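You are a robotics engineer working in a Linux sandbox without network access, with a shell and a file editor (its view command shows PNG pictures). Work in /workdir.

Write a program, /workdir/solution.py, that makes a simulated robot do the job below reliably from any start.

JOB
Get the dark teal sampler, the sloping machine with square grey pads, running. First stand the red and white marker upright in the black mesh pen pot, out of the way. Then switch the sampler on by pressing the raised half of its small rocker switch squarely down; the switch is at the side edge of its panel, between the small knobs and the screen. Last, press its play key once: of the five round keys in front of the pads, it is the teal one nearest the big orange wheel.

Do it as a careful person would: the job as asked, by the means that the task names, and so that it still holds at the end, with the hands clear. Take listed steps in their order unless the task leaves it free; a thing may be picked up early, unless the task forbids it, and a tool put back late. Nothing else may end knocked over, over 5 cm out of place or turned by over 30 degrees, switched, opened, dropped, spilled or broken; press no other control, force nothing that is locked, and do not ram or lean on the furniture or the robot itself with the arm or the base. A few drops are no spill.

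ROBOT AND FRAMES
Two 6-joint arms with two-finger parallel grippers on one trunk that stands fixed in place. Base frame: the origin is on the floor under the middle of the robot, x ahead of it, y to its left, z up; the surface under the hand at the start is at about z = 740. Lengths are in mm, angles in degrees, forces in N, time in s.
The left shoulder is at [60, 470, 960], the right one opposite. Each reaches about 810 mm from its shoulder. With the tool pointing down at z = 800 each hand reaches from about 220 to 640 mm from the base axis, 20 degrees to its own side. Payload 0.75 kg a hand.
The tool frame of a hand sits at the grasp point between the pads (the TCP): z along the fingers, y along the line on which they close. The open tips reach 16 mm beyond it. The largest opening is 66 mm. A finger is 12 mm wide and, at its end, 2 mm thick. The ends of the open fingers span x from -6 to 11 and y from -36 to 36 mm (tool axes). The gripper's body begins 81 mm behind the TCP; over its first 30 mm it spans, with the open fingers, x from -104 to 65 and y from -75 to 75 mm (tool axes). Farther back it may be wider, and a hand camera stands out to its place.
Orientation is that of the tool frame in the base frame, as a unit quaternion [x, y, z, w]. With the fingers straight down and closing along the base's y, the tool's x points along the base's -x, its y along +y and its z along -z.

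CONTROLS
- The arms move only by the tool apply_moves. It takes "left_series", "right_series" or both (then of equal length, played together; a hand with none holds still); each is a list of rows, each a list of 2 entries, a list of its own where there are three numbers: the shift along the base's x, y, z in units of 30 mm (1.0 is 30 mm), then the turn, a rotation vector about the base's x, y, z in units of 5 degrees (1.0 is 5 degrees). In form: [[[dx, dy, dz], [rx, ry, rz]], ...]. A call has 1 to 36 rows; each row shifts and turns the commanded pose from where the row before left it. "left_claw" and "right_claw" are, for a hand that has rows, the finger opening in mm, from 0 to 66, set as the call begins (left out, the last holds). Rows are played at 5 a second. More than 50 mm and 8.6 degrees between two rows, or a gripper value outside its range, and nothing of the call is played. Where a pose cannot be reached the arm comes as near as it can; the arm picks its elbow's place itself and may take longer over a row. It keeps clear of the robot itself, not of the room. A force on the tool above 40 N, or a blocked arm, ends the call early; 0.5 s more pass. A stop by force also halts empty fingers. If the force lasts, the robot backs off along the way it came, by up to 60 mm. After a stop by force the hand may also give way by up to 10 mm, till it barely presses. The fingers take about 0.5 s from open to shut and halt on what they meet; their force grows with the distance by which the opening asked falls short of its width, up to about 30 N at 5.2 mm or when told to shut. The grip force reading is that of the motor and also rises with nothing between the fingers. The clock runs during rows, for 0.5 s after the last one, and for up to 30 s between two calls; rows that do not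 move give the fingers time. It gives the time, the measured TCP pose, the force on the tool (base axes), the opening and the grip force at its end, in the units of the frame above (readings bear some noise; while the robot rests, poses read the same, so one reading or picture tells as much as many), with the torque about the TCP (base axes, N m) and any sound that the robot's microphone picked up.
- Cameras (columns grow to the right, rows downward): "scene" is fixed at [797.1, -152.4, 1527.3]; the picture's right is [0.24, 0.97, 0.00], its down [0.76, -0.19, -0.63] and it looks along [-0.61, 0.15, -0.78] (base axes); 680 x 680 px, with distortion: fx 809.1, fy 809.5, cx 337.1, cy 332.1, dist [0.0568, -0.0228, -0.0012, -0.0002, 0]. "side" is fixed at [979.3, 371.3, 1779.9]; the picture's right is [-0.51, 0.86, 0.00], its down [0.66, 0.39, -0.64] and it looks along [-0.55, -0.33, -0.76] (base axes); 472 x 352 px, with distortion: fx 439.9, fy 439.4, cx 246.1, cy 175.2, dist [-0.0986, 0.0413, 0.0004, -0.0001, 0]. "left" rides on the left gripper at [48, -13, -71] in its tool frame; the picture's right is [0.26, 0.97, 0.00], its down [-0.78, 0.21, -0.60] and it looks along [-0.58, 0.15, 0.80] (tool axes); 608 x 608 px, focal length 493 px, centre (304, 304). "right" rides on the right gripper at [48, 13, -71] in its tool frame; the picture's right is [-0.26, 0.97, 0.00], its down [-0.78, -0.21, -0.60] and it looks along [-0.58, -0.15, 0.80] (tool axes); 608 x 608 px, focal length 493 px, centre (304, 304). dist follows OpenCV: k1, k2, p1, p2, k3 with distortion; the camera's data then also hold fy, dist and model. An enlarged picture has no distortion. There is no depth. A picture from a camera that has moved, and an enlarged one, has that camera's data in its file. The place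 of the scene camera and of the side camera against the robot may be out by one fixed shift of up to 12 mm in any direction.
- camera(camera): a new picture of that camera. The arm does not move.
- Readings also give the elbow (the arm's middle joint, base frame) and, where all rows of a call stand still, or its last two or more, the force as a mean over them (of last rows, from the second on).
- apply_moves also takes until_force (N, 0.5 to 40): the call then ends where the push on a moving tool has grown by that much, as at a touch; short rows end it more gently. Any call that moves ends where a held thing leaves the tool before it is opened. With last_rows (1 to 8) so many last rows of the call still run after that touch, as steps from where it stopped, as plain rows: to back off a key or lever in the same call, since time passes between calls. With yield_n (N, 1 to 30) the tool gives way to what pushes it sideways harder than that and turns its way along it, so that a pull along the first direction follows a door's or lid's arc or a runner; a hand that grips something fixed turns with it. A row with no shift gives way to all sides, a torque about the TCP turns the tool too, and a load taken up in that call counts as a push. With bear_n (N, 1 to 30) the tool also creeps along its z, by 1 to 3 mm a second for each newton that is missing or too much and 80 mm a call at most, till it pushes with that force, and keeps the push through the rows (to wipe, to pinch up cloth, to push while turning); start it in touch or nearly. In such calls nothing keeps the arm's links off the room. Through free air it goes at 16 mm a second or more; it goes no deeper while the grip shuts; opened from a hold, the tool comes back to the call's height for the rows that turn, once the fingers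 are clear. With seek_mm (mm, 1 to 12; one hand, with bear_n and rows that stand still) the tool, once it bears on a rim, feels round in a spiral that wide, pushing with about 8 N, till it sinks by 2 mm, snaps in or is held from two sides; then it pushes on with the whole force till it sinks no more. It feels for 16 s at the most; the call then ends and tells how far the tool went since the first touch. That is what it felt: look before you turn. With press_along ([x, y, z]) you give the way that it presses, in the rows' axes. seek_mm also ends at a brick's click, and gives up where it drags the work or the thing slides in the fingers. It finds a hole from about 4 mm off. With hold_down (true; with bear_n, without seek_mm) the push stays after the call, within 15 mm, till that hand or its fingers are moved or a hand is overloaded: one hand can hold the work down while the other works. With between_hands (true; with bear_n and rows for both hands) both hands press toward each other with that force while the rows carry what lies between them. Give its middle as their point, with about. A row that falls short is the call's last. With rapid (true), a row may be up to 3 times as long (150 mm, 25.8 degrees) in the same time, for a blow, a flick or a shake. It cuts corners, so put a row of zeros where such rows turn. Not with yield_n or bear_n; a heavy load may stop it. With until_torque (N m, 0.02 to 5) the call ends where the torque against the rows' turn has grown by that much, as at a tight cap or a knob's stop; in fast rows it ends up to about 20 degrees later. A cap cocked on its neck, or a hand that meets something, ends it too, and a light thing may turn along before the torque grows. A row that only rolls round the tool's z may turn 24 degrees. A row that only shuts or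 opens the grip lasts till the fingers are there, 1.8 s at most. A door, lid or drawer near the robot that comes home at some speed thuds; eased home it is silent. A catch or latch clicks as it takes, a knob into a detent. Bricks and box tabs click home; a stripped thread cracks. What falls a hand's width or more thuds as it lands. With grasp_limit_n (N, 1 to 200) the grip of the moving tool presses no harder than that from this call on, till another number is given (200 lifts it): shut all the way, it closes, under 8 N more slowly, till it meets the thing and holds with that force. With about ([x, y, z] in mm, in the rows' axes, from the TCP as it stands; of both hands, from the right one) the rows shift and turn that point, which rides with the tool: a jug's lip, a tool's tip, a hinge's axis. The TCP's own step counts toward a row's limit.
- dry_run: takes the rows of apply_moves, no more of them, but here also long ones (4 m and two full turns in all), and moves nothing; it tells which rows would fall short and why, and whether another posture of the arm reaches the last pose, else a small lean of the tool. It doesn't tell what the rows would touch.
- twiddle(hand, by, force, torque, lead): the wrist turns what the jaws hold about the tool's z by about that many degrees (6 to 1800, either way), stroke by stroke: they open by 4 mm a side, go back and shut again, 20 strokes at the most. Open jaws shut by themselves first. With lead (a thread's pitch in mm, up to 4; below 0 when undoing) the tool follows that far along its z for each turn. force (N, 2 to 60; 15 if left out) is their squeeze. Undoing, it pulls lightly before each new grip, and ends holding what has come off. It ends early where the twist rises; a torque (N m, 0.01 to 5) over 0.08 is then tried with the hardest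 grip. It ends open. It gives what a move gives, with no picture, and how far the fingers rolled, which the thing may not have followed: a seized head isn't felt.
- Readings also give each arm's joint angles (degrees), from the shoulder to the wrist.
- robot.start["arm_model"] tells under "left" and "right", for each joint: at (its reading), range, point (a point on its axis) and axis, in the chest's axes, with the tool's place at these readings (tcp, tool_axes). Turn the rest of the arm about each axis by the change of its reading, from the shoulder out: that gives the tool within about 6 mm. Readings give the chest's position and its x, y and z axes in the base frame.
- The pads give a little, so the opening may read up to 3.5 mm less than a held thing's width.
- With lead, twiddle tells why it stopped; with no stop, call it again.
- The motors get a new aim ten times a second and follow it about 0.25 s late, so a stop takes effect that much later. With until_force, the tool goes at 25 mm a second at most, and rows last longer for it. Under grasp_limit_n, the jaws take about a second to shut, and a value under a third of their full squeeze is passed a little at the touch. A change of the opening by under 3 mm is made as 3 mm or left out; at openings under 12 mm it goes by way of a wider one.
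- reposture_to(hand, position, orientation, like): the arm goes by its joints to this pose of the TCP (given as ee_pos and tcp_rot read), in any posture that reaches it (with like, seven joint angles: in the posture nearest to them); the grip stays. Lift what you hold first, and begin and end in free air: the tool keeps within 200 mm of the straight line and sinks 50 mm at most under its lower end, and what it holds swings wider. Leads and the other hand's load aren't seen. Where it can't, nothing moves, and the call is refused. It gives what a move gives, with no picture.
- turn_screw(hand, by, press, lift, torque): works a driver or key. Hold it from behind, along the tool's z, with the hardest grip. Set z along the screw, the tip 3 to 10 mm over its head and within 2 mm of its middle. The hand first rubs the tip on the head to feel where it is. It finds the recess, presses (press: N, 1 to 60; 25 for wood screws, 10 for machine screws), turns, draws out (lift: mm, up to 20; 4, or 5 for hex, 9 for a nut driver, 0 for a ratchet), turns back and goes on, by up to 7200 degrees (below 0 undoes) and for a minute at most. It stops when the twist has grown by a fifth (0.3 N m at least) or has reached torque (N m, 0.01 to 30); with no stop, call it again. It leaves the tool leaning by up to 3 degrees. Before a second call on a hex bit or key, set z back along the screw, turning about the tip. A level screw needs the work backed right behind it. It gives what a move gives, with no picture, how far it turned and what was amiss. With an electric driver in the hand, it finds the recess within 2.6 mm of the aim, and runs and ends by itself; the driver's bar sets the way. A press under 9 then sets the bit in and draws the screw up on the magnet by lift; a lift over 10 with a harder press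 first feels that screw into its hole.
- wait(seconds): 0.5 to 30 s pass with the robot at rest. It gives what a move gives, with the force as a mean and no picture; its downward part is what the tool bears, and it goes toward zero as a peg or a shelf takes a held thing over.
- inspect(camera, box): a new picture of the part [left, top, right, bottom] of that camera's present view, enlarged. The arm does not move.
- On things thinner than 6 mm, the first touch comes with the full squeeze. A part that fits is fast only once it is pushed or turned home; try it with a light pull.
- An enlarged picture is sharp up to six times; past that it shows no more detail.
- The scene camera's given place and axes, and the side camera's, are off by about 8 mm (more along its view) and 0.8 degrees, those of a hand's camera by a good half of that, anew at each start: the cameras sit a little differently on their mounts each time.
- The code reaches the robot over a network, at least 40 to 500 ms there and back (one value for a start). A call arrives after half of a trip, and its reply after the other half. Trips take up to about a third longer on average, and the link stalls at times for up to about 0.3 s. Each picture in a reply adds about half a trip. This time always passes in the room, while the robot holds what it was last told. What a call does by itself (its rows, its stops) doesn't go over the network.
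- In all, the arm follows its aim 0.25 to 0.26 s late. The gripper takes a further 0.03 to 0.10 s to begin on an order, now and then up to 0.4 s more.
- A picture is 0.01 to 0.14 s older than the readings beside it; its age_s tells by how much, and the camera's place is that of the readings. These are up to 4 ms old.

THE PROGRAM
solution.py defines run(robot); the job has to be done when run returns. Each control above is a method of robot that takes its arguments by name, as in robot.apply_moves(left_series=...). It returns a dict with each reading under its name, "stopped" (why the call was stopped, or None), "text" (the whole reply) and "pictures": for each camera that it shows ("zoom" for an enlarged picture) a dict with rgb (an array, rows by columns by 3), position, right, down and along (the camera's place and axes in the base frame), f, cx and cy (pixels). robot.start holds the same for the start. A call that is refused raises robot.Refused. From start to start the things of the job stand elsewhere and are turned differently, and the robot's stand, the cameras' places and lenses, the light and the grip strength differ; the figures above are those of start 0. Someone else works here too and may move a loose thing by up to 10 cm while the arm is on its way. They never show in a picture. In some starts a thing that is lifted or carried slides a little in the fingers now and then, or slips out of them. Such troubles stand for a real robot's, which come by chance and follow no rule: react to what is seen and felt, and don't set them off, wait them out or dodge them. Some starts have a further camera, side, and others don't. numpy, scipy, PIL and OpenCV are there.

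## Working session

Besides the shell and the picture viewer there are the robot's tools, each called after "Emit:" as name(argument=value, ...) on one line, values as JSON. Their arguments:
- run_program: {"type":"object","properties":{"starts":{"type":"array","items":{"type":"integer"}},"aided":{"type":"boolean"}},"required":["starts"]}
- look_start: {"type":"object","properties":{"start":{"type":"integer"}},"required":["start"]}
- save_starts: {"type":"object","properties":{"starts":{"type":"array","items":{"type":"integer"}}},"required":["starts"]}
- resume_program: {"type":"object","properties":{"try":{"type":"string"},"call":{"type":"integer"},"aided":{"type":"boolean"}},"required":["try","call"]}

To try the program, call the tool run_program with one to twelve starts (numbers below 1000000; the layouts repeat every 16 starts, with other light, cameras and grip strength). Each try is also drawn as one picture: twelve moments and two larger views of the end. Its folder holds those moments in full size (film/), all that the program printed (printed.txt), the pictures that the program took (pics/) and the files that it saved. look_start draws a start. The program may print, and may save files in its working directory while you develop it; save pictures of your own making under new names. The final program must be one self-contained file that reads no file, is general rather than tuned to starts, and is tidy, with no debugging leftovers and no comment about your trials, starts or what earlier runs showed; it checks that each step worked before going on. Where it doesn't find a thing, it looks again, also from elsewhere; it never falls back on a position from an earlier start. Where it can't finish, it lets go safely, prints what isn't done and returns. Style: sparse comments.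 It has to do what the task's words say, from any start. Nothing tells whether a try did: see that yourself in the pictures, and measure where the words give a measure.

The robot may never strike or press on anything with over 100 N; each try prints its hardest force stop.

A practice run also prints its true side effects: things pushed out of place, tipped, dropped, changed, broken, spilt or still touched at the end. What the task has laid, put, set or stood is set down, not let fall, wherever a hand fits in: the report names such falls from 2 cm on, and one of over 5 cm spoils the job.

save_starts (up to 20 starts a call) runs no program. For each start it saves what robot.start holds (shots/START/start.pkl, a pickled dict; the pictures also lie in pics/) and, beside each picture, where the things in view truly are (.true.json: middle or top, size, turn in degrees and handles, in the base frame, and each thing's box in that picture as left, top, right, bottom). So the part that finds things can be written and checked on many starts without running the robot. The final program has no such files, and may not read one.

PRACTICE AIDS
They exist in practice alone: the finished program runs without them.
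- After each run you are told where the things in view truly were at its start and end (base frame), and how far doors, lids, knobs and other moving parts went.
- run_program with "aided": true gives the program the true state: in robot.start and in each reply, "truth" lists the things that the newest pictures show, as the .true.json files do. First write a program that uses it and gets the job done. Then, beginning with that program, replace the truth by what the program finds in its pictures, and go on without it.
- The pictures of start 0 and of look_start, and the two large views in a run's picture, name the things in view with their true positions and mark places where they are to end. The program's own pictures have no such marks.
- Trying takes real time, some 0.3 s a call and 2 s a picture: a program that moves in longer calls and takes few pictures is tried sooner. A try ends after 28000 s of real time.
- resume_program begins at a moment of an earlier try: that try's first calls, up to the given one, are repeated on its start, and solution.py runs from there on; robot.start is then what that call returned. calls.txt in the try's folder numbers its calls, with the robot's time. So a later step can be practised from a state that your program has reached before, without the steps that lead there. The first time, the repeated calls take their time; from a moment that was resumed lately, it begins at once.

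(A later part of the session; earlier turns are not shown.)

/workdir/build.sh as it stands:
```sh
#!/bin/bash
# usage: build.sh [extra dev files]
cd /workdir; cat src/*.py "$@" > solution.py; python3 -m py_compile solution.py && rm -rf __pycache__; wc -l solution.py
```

Emit:
run_program(starts=[106,107,108,109,110,112,113,114])

```text
start 106: the program ran to its end; ended at 263 s after 96 calls; force stops 0; side effects: none; picture: runs/036_start106/film.png
truly, at the start (base frame, mm): marker pen middle [278.0, 63.0, 749.0], turned 19.0 degrees; pen pot top [235.0, 211.0, 744.0], turned 51.0 degrees; sampler power switch middle [568.0, -33.0, 822.0], turned to -12.0 degrees (shut -12.0, open 12.0); sampler play key middle [514.0, -246.0, 807.0], slid to -0.0 (shut 0.0, open 2.0); sampler tempo wheel middle [464.0, -100.0, 814.0], turned to 90.0 degrees (shut 0.0, open 270.0); sampler bar key middle [466.0, -146.0, 806.0], slid to -0.0 (shut 0.0, open 2.0); sampler step key middle [475.0, -166.0, 806.0], slid to -0.0 (shut 0.0, open 2.0); sampler loop key middle [490.0, -135.0, 808.0], slid to -0.0 (shut 0.0, open 2.0); sampler tap key middle [485.0, -185.0, 806.0], slid to -0.0 (shut 0.0, open 2.0); sampler song key middle [499.0, -155.0, 808.0], slid to -0.0 (shut 0.0, open 2.0); sampler undo key middle [494.0, -205.0, 806.0], slid to -0.0 (shut 0.0, open 2.0); sampler record gain knob middle [513.0, -58.0, 823.0], turned to 135.0 degrees (shut 0.0, open 270.0); sampler trim key middle [508.0, -175.0, 808.0], slid to -0.0 (shut 0.0, open 2.0); sampler volume knob middle [529.0, -92.0, 823.0], turned to 135.0 degrees (shut 0.0, open 270.0); sampler attack slider middle [538.0, -127.0, 820.0], slid to 8.0 (shut 0.0, open 50.0); sampler load key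 middle [517.0, -194.0, 808.0], slid to -0.0 (shut 0.0, open 2.0)
truly, at the end (base frame, mm): marker pen middle [236.0, 213.0, 811.0], turned -179.0 degrees; pen pot top [235.0, 211.0, 744.0], turned 51.0 degrees; sampler power switch middle [568.0, -33.0, 823.0], turned to 12.0 degrees (shut -12.0, open 12.0); sampler play key middle [514.0, -246.0, 807.0], slid to -0.0 (shut 0.0, open 2.0); computer mouse scroll wheel middle [342.0, 321.0, 767.0], turned to -0.0 degrees (shut 0.0, open 360.0); computer keyboard close bracket key middle [328.0, 547.0, 751.0], slid to -0.0 (shut 0.0, open 2.0); computer keyboard delete key middle [349.0, 551.0, 753.0], slid to -0.0 (shut 0.0, open 2.0); computer keyboard up key middle [287.0, 539.0, 748.0], slid to -0.0 (shut 0.0, open 2.0); computer keyboard enter key middle [306.0, 554.0, 750.0], slid to -0.0 (shut 0.0, open 2.0); charging pad middle [412.0, 400.0, 745.0], turned -90.0 degrees; computer keyboard open bracket key middle [324.0, 568.0, 751.0], slid to -0.0 (shut 0.0, open 2.0); computer keyboard right key middle [266.0, 535.0, 747.0], slid to -0.0 (shut 0.0, open 2.0); computer keyboard minus key middle [345.0, 572.0, 753.0], slid to -0.0 (shut 0.0, open 2.0); computer mouse middle [315.0, 319.0, 761.0], turned -92.0 degrees; computer keyboard slash key middle [283.0, 560.0, 748.0], slid to -0.0 (shut 0.0, open 2.0); computer keyboard down key middle [262.0, 556.0, 747.0], slid to -0.0 (shut 0.0, open 2.0)
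truly, parts that move: sampler power switch turns from -12 (shut) to 12 (open) degrees: -12 at the start, -12 to 12 on the way, 12 at the end; sampler play key slides from 0 (shut) to 2 (open) mm: -0 at the start, -0 to 2 on the way, -0 at the end; sampler tempo wheel turns from 0 (shut) to 270 (open) degrees: 90 at the start, 90 to 90 on the way, 90 at the end; sampler bar key slides from 0 (shut) to 2 (open) mm: -0 at the start, -0 to -0 on the way, -0 at the end; sampler step key slides from 0 (shut) to 2 (open) mm: -0 at the start, -0 to -0 on the way, -0 at the end; sampler loop key slides from 0 (shut) to 2 (open) mm: -0 at the start, -0 to -0 on the way, -0 at the end; sampler tap key slides from 0 (shut) to 2 (open) mm: -0 at the start, -0 to -0 on the way, -0 at the end; sampler song key slides from 0 (shut) to 2 (open) mm: -0 at the start, -0 to -0 on the way, -0 at the end
The play key clicked once.
Done: the marker stands in the pot, the sampler is on and its play key was pressed.

start 107: the program ran to its end; ended at 277 s after 112 calls; force stops 0; side effects: none; picture: runs/036_start107/film.png
truly, at the start (base frame, mm): marker pen middle [325.0, 118.0, 749.0], turned -151.0 degrees; pen pot top [398.0, 262.0, 744.0], turned -150.0 degrees; sampler power switch middle [618.0, 17.0, 822.0], turned to -12.0 degrees (shut -12.0, open 12.0); sampler play key middle [564.0, -196.0, 807.0], slid to -0.0 (shut 0.0, open 2.0); sampler tempo wheel middle [514.0, -50.0, 814.0], turned to 90.0 degrees (shut 0.0, open 270.0); sampler bar key middle [516.0, -96.0, 806.0], slid to -0.0 (shut 0.0, open 2.0); sampler step key middle [525.0, -116.0, 806.0], slid to -0.0 (shut 0.0, open 2.0); sampler loop key middle [540.0, -85.0, 808.0],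 slid to -0.0 (shut 0.0, open 2.0); sampler tap key middle [535.0, -135.0, 806.0], slid to -0.0 (shut 0.0, open 2.0); sampler song key middle [549.0, -105.0, 808.0], slid to -0.0 (shut 0.0, open 2.0); sampler undo key middle [544.0, -155.0, 806.0], slid to -0.0 (shut 0.0, open 2.0); sampler trim key middle [558.0, -125.0, 808.0], slid to -0.0 (shut 0.0, open 2.0); sampler record gain knob middle [563.0, -8.0, 823.0], turned to 135.0 degrees (shut 0.0, open 270.0); sampler volume knob middle [579.0, -42.0, 823.0], turned to 135.0 degrees (shut 0.0, open 270.0); sampler load key middle [567.0, -144.0, 808.0], slid to -0.0 (shut 0.0, open 2.0); pen pot middle [398.0, 262.0, 789.0], turned -150.0 degrees
truly, at the end (base frame, mm): marker pen middle [395.0, 261.0, 811.0], turned -16.0 degrees; pen pot top [398.0, 262.0, 744.0], turned -150.0 degrees; sampler power switch middle [618.0, 17.0, 823.0], turned to 12.0 degrees (shut -12.0, open 12.0); sampler play key middle [564.0, -196.0, 807.0], slid to -0.0 (shut 0.0, open 2.0); computer mouse scroll wheel middle [392.0, 371.0, 767.0], turned to -0.0 degrees (shut 0.0, open 360.0); computer mouse middle [365.0, 369.0, 761.0], turned -92.0 degrees; charging pad middle [462.0, 450.0, 745.0], turned -90.0 degrees; computer keyboard enter key middle [356.0, 604.0, 750.0], slid to -0.0 (shut 0.0, open 2.0); pen pot middle [398.0, 262.0, 789.0], turned -150.0 degrees; pad controller pad eleven middle [518.0, -604.0, 762.0], slid to -0.0 (shut 0.0, open 2.0); drinking glass middle [516.0, 236.0, 799.0], turned -90.0 degrees; midi keyboard middle d key middle [626.0, 428.0, 794.0], turned to -0.0 degrees (shut 0.0, open 3.0); midi keyboard tenor a key middle [631.0, 498.0, 794.0], turned to -0.0 degrees (shut 0.0, open 3.0);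 midi keyboard middle c key middle [638.0, 453.0, 794.0], turned to -0.0 degrees (shut 0.0, open 3.0); midi keyboard tenor g key middle [631.0, 522.0, 794.0], turned to -0.0 degrees (shut 0.0, open 3.0); midi keyboard tenor b key middle [637.0, 473.0, 794.0], turned to -0.0 degrees (shut 0.0, open 3.0)
truly, parts that move: sampler power switch turns from -12 (shut) to 12 (open) degrees: -12 at the start, -12 to 12 on the way, 12 at the end; sampler play key slides from 0 (shut) to 2 (open) mm: -0 at the start, -0 to 2 on the way, -0 at the end; sampler tempo wheel turns from 0 (shut) to 270 (open) degrees: 90 at the start, 90 to 90 on the way, 90 at the end; sampler bar key slides from 0 (shut) to 2 (open) mm: -0 at the start, -0 to -0 on the way, -0 at the end; sampler step key slides from 0 (shut) to 2 (open) mm: -0 at the start, -0 to -0 on the way, -0 at the end; sampler loop key slides from 0 (shut) to 2 (open) mm: -0 at the start, -0 to -0 on the way, -0 at the end; sampler tap key slides from 0 (shut) to 2 (open) mm: -0 at the start, -0 to -0 on the way, -0 at the end; sampler song key slides from 0 (shut) to 2 (open) mm: -0 at the start, -0 to -0 on the way, -0 at the end
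The play key clicked once.
Done: the marker stands in the pot, the sampler is on and its play key was pressed.

start 108: the program ran to its end; ended at 210 s after 74 calls; force stops 0; side effects: none; picture: runs/036_start108/film.png
truly, at the start (base frame, mm): marker pen middle [324.0, 140.0, 749.0], turned 63.0 degrees; pen pot top [283.0, 266.0, 744.0], turned -171.0 degrees; sampler power switch middle [618.0, 67.0, 822.0], turned to -12.0 degrees (shut -12.0, open 12.0); sampler play key middle [564.0, -146.0, 807.0], slid to -0.0 (shut 0.0, open 2.0); pen pot middle [283.0, 266.0, 789.0], turned -171.0 degrees; drinking glass middle [516.0, 286.0, 799.0], turned -90.0 degrees; sampler tempo wheel middle [514.0, 0.0, 814.0], turned to 90.0 degrees (shut 0.0, open 270.0); sampler bar key middle [516.0, -46.0, 806.0], slid to -0.0 (shut 0.0, open 2.0); sampler step key middle [525.0, -66.0, 806.0], slid to -0.0 (shut 0.0, open 2.0); sampler record gain knob middle [563.0, 41.0, 823.0], turned to 135.0 degrees (shut 0.0, open 270.0); sampler tap key middle [535.0, -86.0, 806.0], slid to -0.0 (shut 0.0, open 2.0); sampler loop key middle [539.0, -35.0, 808.0], slid to -0.0 (shut 0.0, open 2.0); computer mouse scroll wheel middle [392.0, 420.0, 767.0], turned to -0.0 degrees (shut 0.0, open 360.0); sampler song key middle [549.0, -55.0, 808.0], slid to -0.0 (shut 0.0, open 2.0); sampler undo key middle [544.0, -106.0, 806.0], slid to -0.0 (shut 0.0, open 2.0); computer mouse middle [365.0, 419.0, 761.0], turned -92.0 degrees
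truly, at the end (base frame, mm): marker pen middle [283.0, 265.0, 811.0], turned 76.0 degrees; pen pot top [283.0, 266.0, 744.0], turned -171.0 degrees; sampler power switch middle [619.0, 67.0, 823.0], turned to 12.0 degrees (shut -12.0, open 12.0); sampler play key middle [564.0, -146.0, 807.0], slid to -0.0 (shut 0.0, open 2.0); computer mouse scroll wheel middle [392.0, 420.0, 767.0], turned to -0.0 degrees (shut 0.0, open 360.0); computer mouse middle [365.0, 419.0, 761.0], turned -92.0 degrees; pen pot middle [283.0, 266.0, 789.0], turned -171.0 degrees; charging pad middle [462.0, 500.0, 745.0], turned -90.0 degrees; drinking glass middle [516.0, 286.0, 799.0], turned -90.0 degrees; pad controller pad eleven middle [518.0, -554.0, 762.0], slid to -0.0 (shut 0.0, open 2.0); computer keyboard enter key middle [356.0, 654.0, 750.0], slid to -0.0 (shut 0.0, open 2.0); midi keyboard middle d key middle [626.0, 478.0, 794.0], turned to -0.0 degrees (shut 0.0, open 3.0); pad controller pad twelve middle [568.0, -554.0, 762.0], slid to -0.0 (shut 0.0, open 2.0); pad controller pad six middle [543.0, -600.0, 762.0], slid to -0.0 (shut 0.0, open 2.0); midi keyboard middle g key middle [631.0, 407.0, 794.0], turned to -0.0 degrees (shut 0.0, open 3.0); midi keyboard middle a key middle [631.0, 384.0, 794.0], turned to -0.0 degrees (shut 0.0, open 3.0)
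truly, parts that move: sampler power switch turns from -12 (shut) to 12 (open) degrees: -12 at the start, -12 to 12 on the way, 12 at the end; sampler play key slides from 0 (shut) to 2 (open) mm: -0 at the start, -0 to 1.8 on the way, -0 at the end; sampler tempo wheel turns from 0 (shut) to 270 (open) degrees: 90 at the start, 90 to 90 on the way, 90 at the end; sampler bar key slides from 0 (shut) to 2 (open) mm: -0 at the start, -0 to -0 on the way, -0 at the end; sampler step key slides from 0 (shut) to 2 (open) mm: -0 at the start, -0 to -0 on the way, -0 at the end; sampler record gain knob turns from 0 (shut) to 270 (open) degrees: 135 at the start, 135 to 135 on the way, 135 at the end; sampler tap key slides from 0 (shut) to 2 (open) mm: -0 at the start, -0 to -0 on the way, -0 at the end; sampler loop key slides from 0 (shut) to 2 (open) mm: -0 at the start, -0 to -0 on the way, -0 at the end
The play key clicked once.
Done: the marker stands in the pot, the sampler is on and its play key was pressed.

start 109: the program ran to its end; ended at 214 s after 76 calls; force stops 0; side effects: none; picture: runs/036_start109/film.png
truly, at the start (base frame, mm): marker pen middle [351.0, 47.0, 749.0], turned -10.0 degrees; pen pot top [411.0, 141.0, 744.0], turned 76.0 degrees; sampler power switch middle [618.0, -33.0, 822.0], turned to -12.0 degrees (shut -12.0, open 12.0); sampler play key middle [564.0, -246.0, 807.0], slid to -0.0 (shut 0.0, open 2.0); pen pot middle [411.0, 141.0, 789.0], turned 76.0 degrees; sampler tempo wheel middle [514.0, -100.0, 814.0], turned to 90.0 degrees (shut 0.0, open 270.0); sampler bar key middle [516.0, -146.0, 806.0], slid to -0.0 (shut 0.0, open 2.0); sampler step key middle [525.0, -166.0, 806.0], slid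 to -0.0 (shut 0.0, open 2.0); sampler loop key middle [540.0, -135.0, 808.0], slid to -0.0 (shut 0.0, open 2.0); drinking glass middle [516.0, 186.0, 799.0], turned -90.0 degrees; sampler tap key middle [535.0, -185.0, 806.0], slid to -0.0 (shut 0.0, open 2.0); sampler song key middle [549.0, -155.0, 808.0], slid to -0.0 (shut 0.0, open 2.0); sampler record gain knob middle [563.0, -58.0, 823.0], turned to 135.0 degrees (shut 0.0, open 270.0); sampler undo key middle [544.0, -205.0, 806.0], slid to -0.0 (shut 0.0, open 2.0); sampler trim key middle [558.0, -175.0, 808.0], slid to -0.0 (shut 0.0, open 2.0); sampler volume knob middle [579.0, -92.0, 823.0], turned to 135.0 degrees (shut 0.0, open 270.0)
truly, at the end (base frame, mm): marker pen middle [411.0, 142.0, 811.0], turned 53.0 degrees; pen pot top [411.0, 141.0, 744.0], turned 76.0 degrees; sampler power switch middle [618.0, -33.0, 823.0], turned to 12.0 degrees (shut -12.0, open 12.0); sampler play key middle [564.0, -246.0, 807.0], slid to -0.0 (shut 0.0, open 2.0); computer mouse scroll wheel middle [392.0, 321.0, 767.0], turned to -0.0 degrees (shut 0.0, open 360.0); computer keyboard up key middle [337.0, 539.0, 748.0], slid to -0.0 (shut 0.0, open 2.0); computer keyboard right key middle [316.0, 535.0, 747.0], slid to -0.0 (shut 0.0, open 2.0); computer keyboard close bracket key middle [378.0, 547.0, 751.0], slid to -0.0 (shut 0.0, open 2.0); computer keyboard enter key middle [356.0, 554.0, 750.0], slid to -0.0 (shut 0.0, open 2.0); computer keyboard delete key middle [399.0, 551.0, 753.0], slid to -0.0 (shut 0.0, open 2.0); computer keyboard slash key middle [333.0, 560.0, 748.0], slid to -0.0 (shut 0.0, open 2.0); computer mouse middle [365.0, 319.0, 761.0], turned -92.0 degrees; computer keyboard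 down key middle [312.0, 556.0, 747.0], slid to -0.0 (shut 0.0, open 2.0); computer keyboard open bracket key middle [374.0, 568.0, 751.0], slid to -0.0 (shut 0.0, open 2.0); computer keyboard minus key middle [395.0, 572.0, 753.0], slid to -0.0 (shut 0.0, open 2.0); computer keyboard full stop key middle [329.0, 581.0, 748.0], slid to -0.0 (shut 0.0, open 2.0)
truly, parts that move: sampler power switch turns from -12 (shut) to 12 (open) degrees: -12 at the start, -12 to 12 on the way, 12 at the end; sampler play key slides from 0 (shut) to 2 (open) mm: -0 at the start, -0 to 2 on the way, -0 at the end; sampler tempo wheel turns from 0 (shut) to 270 (open) degrees: 90 at the start, 90 to 90 on the way, 90 at the end; sampler bar key slides from 0 (shut) to 2 (open) mm: -0 at the start, -0 to -0 on the way, -0 at the end; sampler step key slides from 0 (shut) to 2 (open) mm: -0 at the start, -0 to -0 on the way, -0 at the end; sampler loop key slides from 0 (shut) to 2 (open) mm: -0 at the start, -0 to -0 on the way, -0 at the end; sampler tap key slides from 0 (shut) to 2 (open) mm: -0 at the start, -0 to -0 on the way, -0 at the end; sampler song key slides from 0 (shut) to 2 (open) mm: -0 at the start, -0 to -0 on the way, -0 at the end
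The play key clicked once.
Done: the marker stands in the pot, the sampler is on and its play key was pressed.

start 110: the program ran to its end; ended at 279 s after 110 calls; force stops 0; side effects: none; picture: runs/036_start110/film.png
truly, at the start (base frame, mm): marker pen middle [277.0, 17.0, 749.0], turned 55.0 degrees; pen pot top [310.0, 177.0, 744.0], turned 7.0 degrees; sampler power switch middle [568.0, -33.0, 822.0], turned to -12.0 degrees (shut -12.0, open 12.0); sampler play key middle [514.0, -246.0, 807.0], slid to -0.0 (shut 0.0, open 2.0); pen pot middle [310.0, 177.0, 789.0], turned 7.0 degrees; sampler tempo wheel middle [464.0, -100.0, 814.0], turned to 90.0 degrees (shut 0.0, open 270.0); sampler bar key middle [466.0, -146.0, 806.0], slid to -0.0 (shut 0.0, open 2.0); drinking glass middle [466.0, 186.0, 799.0], turned -90.0 degrees; sampler step key middle [475.0, -166.0, 806.0], slid to -0.0 (shut 0.0, open 2.0); sampler loop key middle [490.0, -135.0, 808.0], slid to -0.0 (shut 0.0, open 2.0); sampler tap key middle [485.0, -185.0, 806.0], slid to -0.0 (shut 0.0, open 2.0); sampler song key middle [499.0, -155.0, 808.0], slid to -0.0 (shut 0.0, open 2.0); sampler undo key middle [494.0, -205.0, 806.0], slid to -0.0 (shut 0.0, open 2.0); sampler trim key middle [508.0, -175.0, 808.0], slid to -0.0 (shut 0.0, open 2.0); sampler record gain knob middle [513.0, -58.0, 823.0], turned to 135.0 degrees (shut 0.0, open 270.0); sampler volume knob middle [529.0, -92.0, 823.0], turned to 135.0 degrees (shut 0.0, open 270.0)
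truly, at the end (base frame, mm): marker pen middle [317.0, 199.0, 812.0], turned -107.0 degrees; pen pot top [310.0, 176.0, 744.0], turned 7.0 degrees; sampler power switch middle [568.0, -33.0, 823.0], turned to 12.0 degrees (shut -12.0, open 12.0); sampler play key middle [514.0, -246.0, 807.0], slid to -0.0 (shut 0.0, open 2.0); computer mouse scroll wheel middle [342.0, 321.0, 767.0], turned to -0.0 degrees (shut 0.0, open 360.0); computer mouse middle [315.0, 319.0, 761.0], turned -92.0 degrees; computer keyboard close bracket key middle [328.0, 547.0, 751.0], slid to -0.0 (shut 0.0, open 2.0); computer keyboard delete key middle [349.0, 551.0, 753.0], slid to -0.0 (shut 0.0, open 2.0); charging pad middle [412.0, 400.0, 745.0], turned -90.0 degrees; computer keyboard up key middle [287.0, 539.0, 748.0], slid to -0.0 (shut 0.0, open 2.0); computer keyboard enter key middle [306.0, 554.0, 750.0], slid to -0.0 (shut 0.0, open 2.0); computer keyboard right key middle [266.0, 535.0, 747.0], slid to -0.0 (shut 0.0, open 2.0); computer keyboard open bracket key middle [324.0, 568.0, 751.0], slid to -0.0 (shut 0.0, open 2.0); computer keyboard minus key middle [345.0, 572.0, 753.0], slid to -0.0 (shut 0.0, open 2.0); computer keyboard slash key middle [283.0, 560.0, 748.0], slid to -0.0 (shut 0.0, open 2.0); computer keyboard down key middle [262.0, 556.0, 747.0], slid to -0.0 (shut 0.0, open 2.0)
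truly, parts that move: sampler power switch turns from -12 (shut) to 12 (open) degrees: -12 at the start, -12 to 12 on the way, 12 at the end; sampler play key slides from 0 (shut) to 2 (open) mm: -0 at the start, -0 to 2 on the way, -0 at the end; sampler tempo wheel turns from 0 (shut) to 270 (open) degrees: 90 at the start, 90 to 90 on the way, 90 at the end; sampler bar key slides from 0 (shut) to 2 (open) mm: -0 at the start, -0 to -0 on the way, -0 at the end; sampler step key slides from 0 (shut) to 2 (open) mm: -0 at the start, -0 to -0 on the way, -0 at the end; sampler loop key slides from 0 (shut) to 2 (open) mm: -0 at the start, -0 to -0 on the way, -0 at the end; sampler tap key slides from 0 (shut) to 2 (open) mm: -0 at the start, -0 to -0 on the way, -0 at the end; sampler song key slides from 0 (shut) to 2 (open) mm: -0 at the start, -0 to -0 on the way, -0 at the end
The play key clicked once.
Done: the marker stands in the pot, the sampler is on and its play key was pressed.

start 112: the program ran to its end; ended at 207 s after 78 calls; force stops 0; side effects: none; picture: runs/036_start112/film.png
truly, at the start (base frame, mm): marker pen middle [245.0, 64.0, 749.0], turned -83.0 degrees; pen pot top [332.0, 196.0, 744.0], turned 130.0 degrees; sampler power switch middle [568.0, 17.0, 822.0], turned to -12.0 degrees (shut -12.0, open 12.0); sampler play key middle [514.0, -196.0, 807.0], slid to -0.0 (shut 0.0, open 2.0); pen pot middle [332.0, 196.0, 789.0], turned 130.0 degrees; drinking glass middle [466.0, 236.0, 799.0], turned -90.0 degrees; sampler record gain knob middle [513.0, -8.0, 823.0], turned to 135.0 degrees (shut 0.0, open 270.0); sampler tempo wheel middle [464.0, -50.0, 814.0], turned to 90.0 degrees (shut 0.0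, open 270.0); sampler bar key middle [466.0, -96.0, 806.0], slid to -0.0 (shut 0.0, open 2.0); sampler volume knob middle [529.0, -42.0, 823.0], turned to 135.0 degrees (shut 0.0, open 270.0); sampler step key middle [475.0, -116.0, 806.0], slid to -0.0 (shut 0.0, open 2.0); sampler tap key middle [485.0, -135.0, 806.0], slid to -0.0 (shut 0.0, open 2.0); sampler loop key middle [490.0, -85.0, 808.0], slid to -0.0 (shut 0.0, open 2.0); sampler tune knob middle [574.0, -21.0, 828.0], turned to 135.0 degrees (shut 0.0, open 270.0); midi keyboard high a key middle [581.0, 169.0, 794.0], turned to -0.0 degrees (shut 0.0, open 3.0); sampler song key middle [499.0, -105.0, 808.0], slid to -0.0 (shut 0.0, open 2.0)
truly, at the end (base frame, mm): marker pen middle [341.0, 218.0, 812.0], turned 80.0 degrees; pen pot top [332.0, 196.0, 744.0], turned 130.0 degrees; sampler power switch middle [568.0, 17.0, 823.0], turned to 12.0 degrees (shut -12.0, open 12.0); sampler play key middle [514.0, -196.0, 807.0], slid to -0.0 (shut 0.0, open 2.0); computer mouse scroll wheel middle [342.0, 371.0, 767.0], turned to -0.0 degrees (shut 0.0, open 360.0); computer mouse middle [315.0, 369.0, 761.0], turned -92.0 degrees; charging pad middle [412.0, 450.0, 745.0], turned -90.0 degrees; computer keyboard close bracket key middle [328.0, 597.0, 751.0], slid to -0.0 (shut 0.0, open 2.0); computer keyboard delete key middle [349.0, 601.0, 753.0], slid to -0.0 (shut 0.0, open 2.0); computer keyboard up key middle [287.0, 589.0, 748.0], slid to -0.0 (shut 0.0, open 2.0); computer keyboard enter key middle [306.0, 604.0, 750.0], slid to -0.0 (shut 0.0, open 2.0); pad controller pad eleven middle [468.0, -604.0, 762.0], slid to -0.0 (shut 0.0, open 2.0); computer keyboard open bracket key middle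 [324.0, 618.0, 751.0], slid to -0.0 (shut 0.0, open 2.0); computer keyboard minus key middle [345.0, 622.0, 753.0], slid to -0.0 (shut 0.0, open 2.0); computer keyboard slash key middle [283.0, 610.0, 748.0], slid to -0.0 (shut 0.0, open 2.0); midi keyboard middle d key middle [576.0, 428.0, 794.0], turned to -0.0 degrees (shut 0.0, open 3.0)
truly, parts that move: sampler power switch turns from -12 (shut) to 12 (open) degrees: -12 at the start, -12 to 12 on the way, 12 at the end; sampler play key slides from 0 (shut) to 2 (open) mm: -0 at the start, -0 to 2 on the way, -0 at the end; sampler record gain knob turns from 0 (shut) to 270 (open) degrees: 135 at the start, 135 to 135 on the way, 135 at the end; sampler tempo wheel turns from 0 (shut) to 270 (open) degrees: 90 at the start, 90 to 90 on the way, 90 at the end; sampler bar key slides from 0 (shut) to 2 (open) mm: -0 at the start, -0 to -0 on the way, -0 at the end; sampler volume knob turns from 0 (shut) to 270 (open) degrees: 135 at the start, 135 to 135 on the way, 135 at the end; sampler step key slides from 0 (shut) to 2 (open) mm: -0 at the start, -0 to -0 on the way, -0 at the end; sampler tap key slides from 0 (shut) to 2 (open) mm: -0 at the start, -0 to -0 on the way, -0 at the end
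The play key clicked once.
Done: the marker stands in the pot, the sampler is on and its play key was pressed.

start 113: the program ran to its end; ended at 228 s after 78 calls; force stops 0; side effects: none; picture: runs/036_start113/film.png
truly, at the start (base frame, mm): marker pen middle [346.0, 64.0, 749.0], turned 50.0 degrees; pen pot top [265.0, 255.0, 744.0], turned 27.0 degrees; sampler power switch middle [618.0, 17.0, 822.0], turned to -12.0 degrees (shut -12.0, open 12.0); sampler play key middle [564.0, -196.0, 807.0], slid to -0.0 (shut 0.0, open 2.0); pen pot middle [265.0, 255.0, 789.0], turned 27.0 degrees; drinking glass middle [516.0, 236.0, 799.0], turned -90.0 degrees; sampler tempo wheel middle [514.0, -50.0, 814.0], turned to 90.0 degrees (shut 0.0, open 270.0); sampler bar key middle [516.0, -96.0, 806.0], slid to -0.0 (shut 0.0, open 2.0); sampler step key middle [525.0, -116.0, 806.0], slid to -0.0 (shut 0.0, open 2.0); computer mouse scroll wheel middle [392.0, 371.0, 767.0], turned to -0.0 degrees (shut 0.0, open 360.0); sampler tap key middle [535.0, -135.0, 806.0], slid to -0.0 (shut 0.0, open 2.0); computer mouse middle [365.0, 369.0, 761.0], turned -92.0 degrees; sampler loop key middle [540.0, -85.0, 808.0], slid to -0.0 (shut 0.0, open 2.0); sampler undo key middle [544.0, -155.0, 806.0], slid to -0.0 (shut 0.0, open 2.0); sampler song key middle [549.0, -105.0, 808.0], slid to -0.0 (shut 0.0, open 2.0); sampler trim key middle [558.0, -125.0, 808.0], slid to -0.0 (shut 0.0, open 2.0)
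truly, at the end (base frame, mm): marker pen middle [266.0, 278.0, 812.0], turned 97.0 degrees; pen pot top [265.0, 255.0, 744.0], turned 27.0 degrees; sampler power switch middle [618.0, 17.0, 823.0], turned to 12.0 degrees (shut -12.0, open 12.0); sampler play key middle [564.0, -196.0, 807.0], slid to -0.0 (shut 0.0, open 2.0); computer mouse scroll wheel middle [392.0, 371.0, 767.0], turned to -0.0 degrees (shut 0.0, open 360.0); computer mouse middle [365.0, 369.0, 761.0], turned -92.0 degrees; pen pot middle [265.0, 255.0, 789.0], turned 27.0 degrees; charging pad middle [462.0, 450.0, 745.0], turned -90.0 degrees; computer keyboard enter key middle [356.0, 604.0, 750.0], slid to -0.0 (shut 0.0, open 2.0); pad controller pad eleven middle [518.0, -604.0, 762.0], slid to -0.0 (shut 0.0, open 2.0); drinking glass middle [516.0, 236.0, 799.0], turned -90.0 degrees; sampler save key middle [614.0, -305.0, 807.0], slid to -0.0 (shut 0.0, open 2.0); midi keyboard middle d key middle [626.0, 428.0, 794.0], turned to -0.0 degrees (shut 0.0, open 3.0); sampler erase key middle [631.0, -341.0, 807.0], slid to -0.0 (shut 0.0, open 2.0); sampler record key middle [598.0, -268.0, 807.0], slid to -0.0 (shut 0.0, open 2.0); midi keyboard tenor a key middle [631.0, 498.0, 794.0], turned to -0.0 degrees (shut 0.0, open 3.0)
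truly, parts that move: sampler power switch turns from -12 (shut) to 12 (open) degrees: -12 at the start, -12 to 12 on the way, 12 at the end; sampler play key slides from 0 (shut) to 2 (open) mm: -0 at the start, -0 to 1.8 on the way, -0 at the end; sampler tempo wheel turns from 0 (shut) to 270 (open) degrees: 90 at the start, 90 to 90 on the way, 90 at the end; sampler bar key slides from 0 (shut) to 2 (open) mm: -0 at the start, -0 to -0 on the way, -0 at the end; sampler step key slides from 0 (shut) to 2 (open) mm: -0 at the start, -0 to -0 on the way, -0 at the end; computer mouse scroll wheel turns from 0 (shut) to 360 (open) degrees: -0 at the start, -0 to -0 on the way, -0 at the end; sampler tap key slides from 0 (shut) to 2 (open) mm: -0 at the start, -0 to -0 on the way, -0 at the end; sampler loop key slides from 0 (shut) to 2 (open) mm: -0 at the start, -0 to -0 on the way, -0 at the end
The play key clicked once.
Done: the marker stands in the pot, the sampler is on and its play key was pressed.

start 114: the program ran to its end; ended at 239 s after 93 calls; force stops 0; side effects: none; picture: runs/036_start114/film.png
truly, at the start (base frame, mm): marker pen middle [304.0, 139.0, 749.0], turned -158.0 degrees; pen pot top [305.0, 251.0, 744.0], turned 153.0 degrees; sampler power switch middle [568.0, 17.0, 822.0], turned to -12.0 degrees (shut -12.0, open 12.0); sampler play key middle [514.0, -196.0, 807.0], slid to -0.0 (shut 0.0, open 2.0); sampler tempo wheel middle [464.0, -50.0, 814.0], turned to 90.0 degrees (shut 0.0, open 270.0); sampler bar key middle [466.0, -96.0, 806.0], slid to -0.0 (shut 0.0, open 2.0); sampler step key middle [475.0, -116.0, 806.0], slid to -0.0 (shut 0.0, open 2.0); sampler loop key middle [489.0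, -85.0, 808.0], slid to -0.0 (shut 0.0, open 2.0); sampler tap key middle [485.0, -136.0, 806.0], slid to -0.0 (shut 0.0, open 2.0); sampler song key middle [499.0, -105.0, 808.0], slid to -0.0 (shut 0.0, open 2.0); sampler record gain knob middle [513.0, -9.0, 823.0], turned to 135.0 degrees (shut 0.0, open 270.0); sampler undo key middle [494.0, -155.0, 806.0], slid to -0.0 (shut 0.0, open 2.0); sampler trim key middle [508.0, -125.0, 808.0], slid to -0.0 (shut 0.0, open 2.0); sampler volume knob middle [529.0, -42.0, 823.0], turned to 135.0 degrees (shut 0.0, open 270.0); pen pot middle [305.0, 251.0, 789.0], turned 153.0 degrees; sampler attack slider middle [538.0, -77.0, 820.0], slid to 8.0 (shut 0.0, open 50.0)
truly, at the end (base frame, mm): marker pen middle [309.0, 253.0, 811.0], turned 102.0 degrees; pen pot top [305.0, 250.0, 744.0], turned 153.0 degrees; sampler power switch middle [569.0, 17.0, 823.0], turned to 12.0 degrees (shut -12.0, open 12.0); sampler play key middle [514.0, -196.0, 807.0], slid to -0.0 (shut 0.0, open 2.0); computer mouse scroll wheel middle [342.0, 370.0, 767.0], turned to -0.0 degrees (shut 0.0, open 360.0); computer mouse middle [315.0, 369.0, 761.0], turned -92.0 degrees; charging pad middle [412.0, 450.0, 745.0], turned -90.0 degrees; pen pot middle [305.0, 250.0, 789.0], turned 153.0 degrees; computer keyboard enter key middle [306.0, 604.0, 750.0], slid to -0.0 (shut 0.0, open 2.0); sampler erase key middle [581.0, -341.0, 807.0], slid to -0.0 (shut 0.0, open 2.0); pad controller pad eleven middle [468.0, -604.0, 762.0], slid to -0.0 (shut 0.0, open 2.0); sampler save key middle [564.0, -305.0, 807.0], slid to -0.0 (shut 0.0, open 2.0); midi keyboard middle d key middle [576.0, 428.0, 794.0], turned to -0.0 degrees (shut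 0.0, open 3.0); sampler record key middle [547.0, -268.0, 807.0], slid to -0.0 (shut 0.0, open 2.0); midi keyboard tenor a key middle [581.0, 498.0, 794.0], turned to -0.0 degrees (shut 0.0, open 3.0); midi keyboard middle c key middle [588.0, 453.0, 794.0], turned to -0.0 degrees (shut 0.0, open 3.0)
truly, parts that move: sampler power switch turns from -12 (shut) to 12 (open) degrees: -12 at the start, -12 to 12 on the way, 12 at the end; sampler play key slides from 0 (shut) to 2 (open) mm: -0 at the start, -0 to 2 on the way, -0 at the end; sampler tempo wheel turns from 0 (shut) to 270 (open) degrees: 90 at the start, 90 to 90 on the way, 90 at the end; sampler bar key slides from 0 (shut) to 2 (open) mm: -0 at the start, -0 to -0 on the way, -0 at the end; sampler step key slides from 0 (shut) to 2 (open) mm: -0 at the start, -0 to -0 on the way, -0 at the end; sampler loop key slides from 0 (shut) to 2 (open) mm: -0 at the start, -0 to -0 on the way, -0 at the end; sampler tap key slides from 0 (shut) to 2 (open) mm: -0 at the start, -0 to -0 on the way, -0 at the end; sampler song key slides from 0 (shut) to 2 (open) mm: -0 at the start, -0 to -0 on the way, -0 at the end
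The play key clicked once.
Done: the marker stands in the pot, the sampler is on and its play key was pressed.
```

```bash
cd /workdir && for d in runs/035_* runs/036_*; do echo "$d $(grep -c reposture $d/calls.txt) : $(grep reposture $d/calls.txt | awk '{print $1"@"$2}' | tr '\n' ' ')"; done
```

```text
runs/035_start100 3 : 1@1.4 4@12.3 38@101.4 
runs/035_start101 2 : 1@1.1 3@7.8 
runs/035_start102 4 : 1@1.0 3@6.5 32@76.5 49@113.7 
runs/035_start103 2 : 1@1.1 3@7.4 
runs/035_start104 2 : 1@1.0 3@6.6 
runs/035_start105 2 : 1@1.1 3@6.5 
runs/035_start111 2 : 1@1.0 3@6.7 
runs/035_start115 2 : 1@1.1 3@6.2 
runs/036_start106 2 : 1@1.3 3@7.9 
runs/036_start107 2 : 1@1.0 3@6.3 
runs/036_start108 2 : 1@1.1 3@6.1 
runs/036_start109 2 : 1@1.1 3@6.8 
runs/036_start110 2 : 1@1.1 3@6.4 
runs/036_start112 2 : 1@1.1 3@6.5 
runs/036_start113 2 : 1@1.1 3@6.8 
runs/036_start114 2 : 1@1.2 3@6.6 
```

View /workdir/runs/036_start107/film.png

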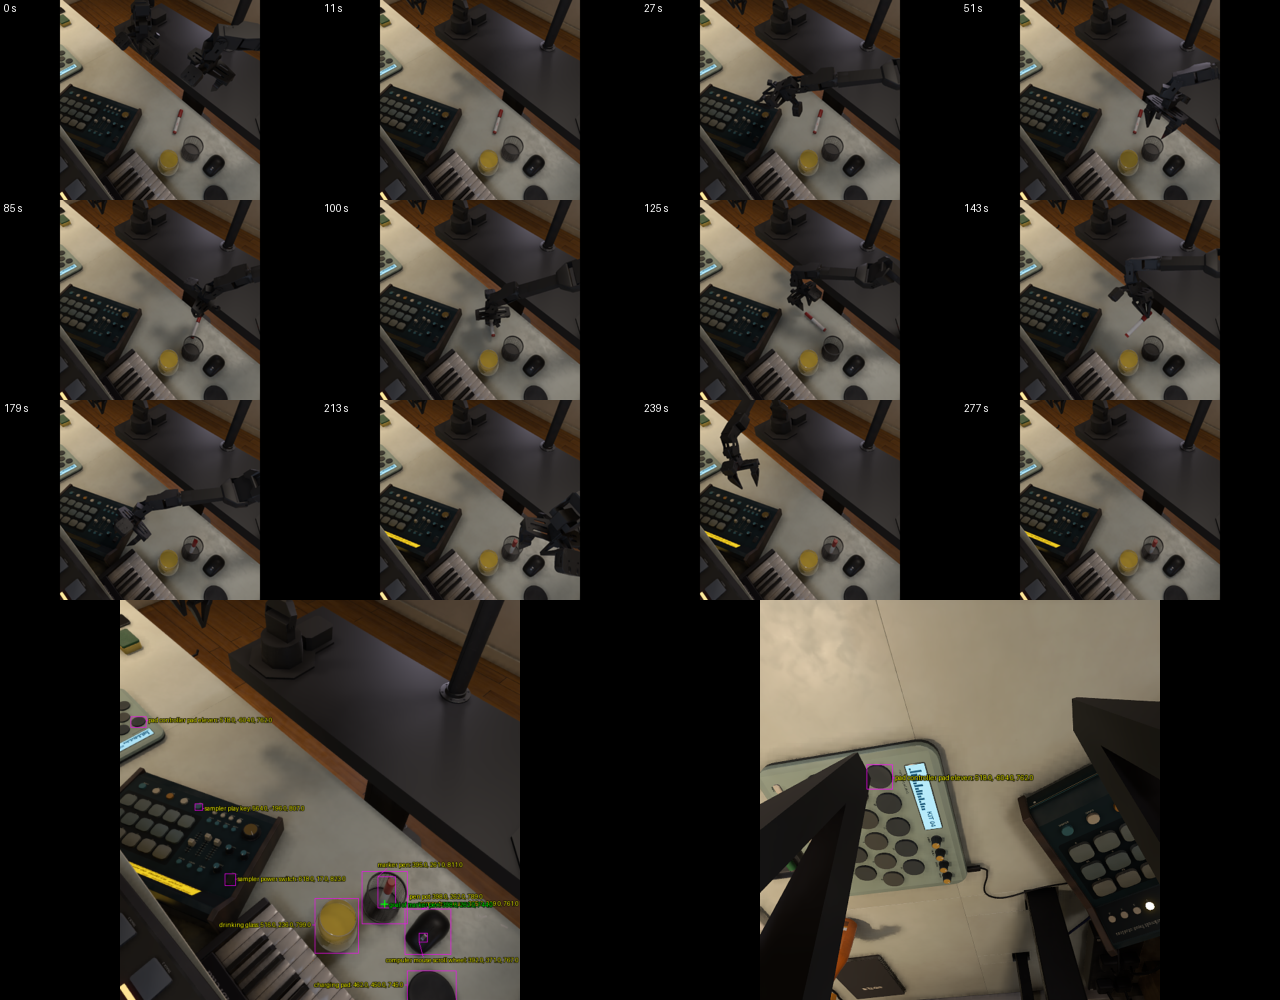

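```bash
cd /workdir && ./build.sh dev/spy.py && cat dev/n.sh
```

```text
1363 solution.py
#!/bin/bash
# n.sh run from to
grep -v "reply \[\]" /workdir/runs/$1/notes.txt | sed 's/ band .*//; s/  */ /g' | grep -v "^#[0-9]* t=[0-9]* \(fit\|sightings\|fingers\)" | awk -v a=$2 -v b=$3 '{n=substr($1,2)+0} n>=a && n<=b' | cut -c1-190
```

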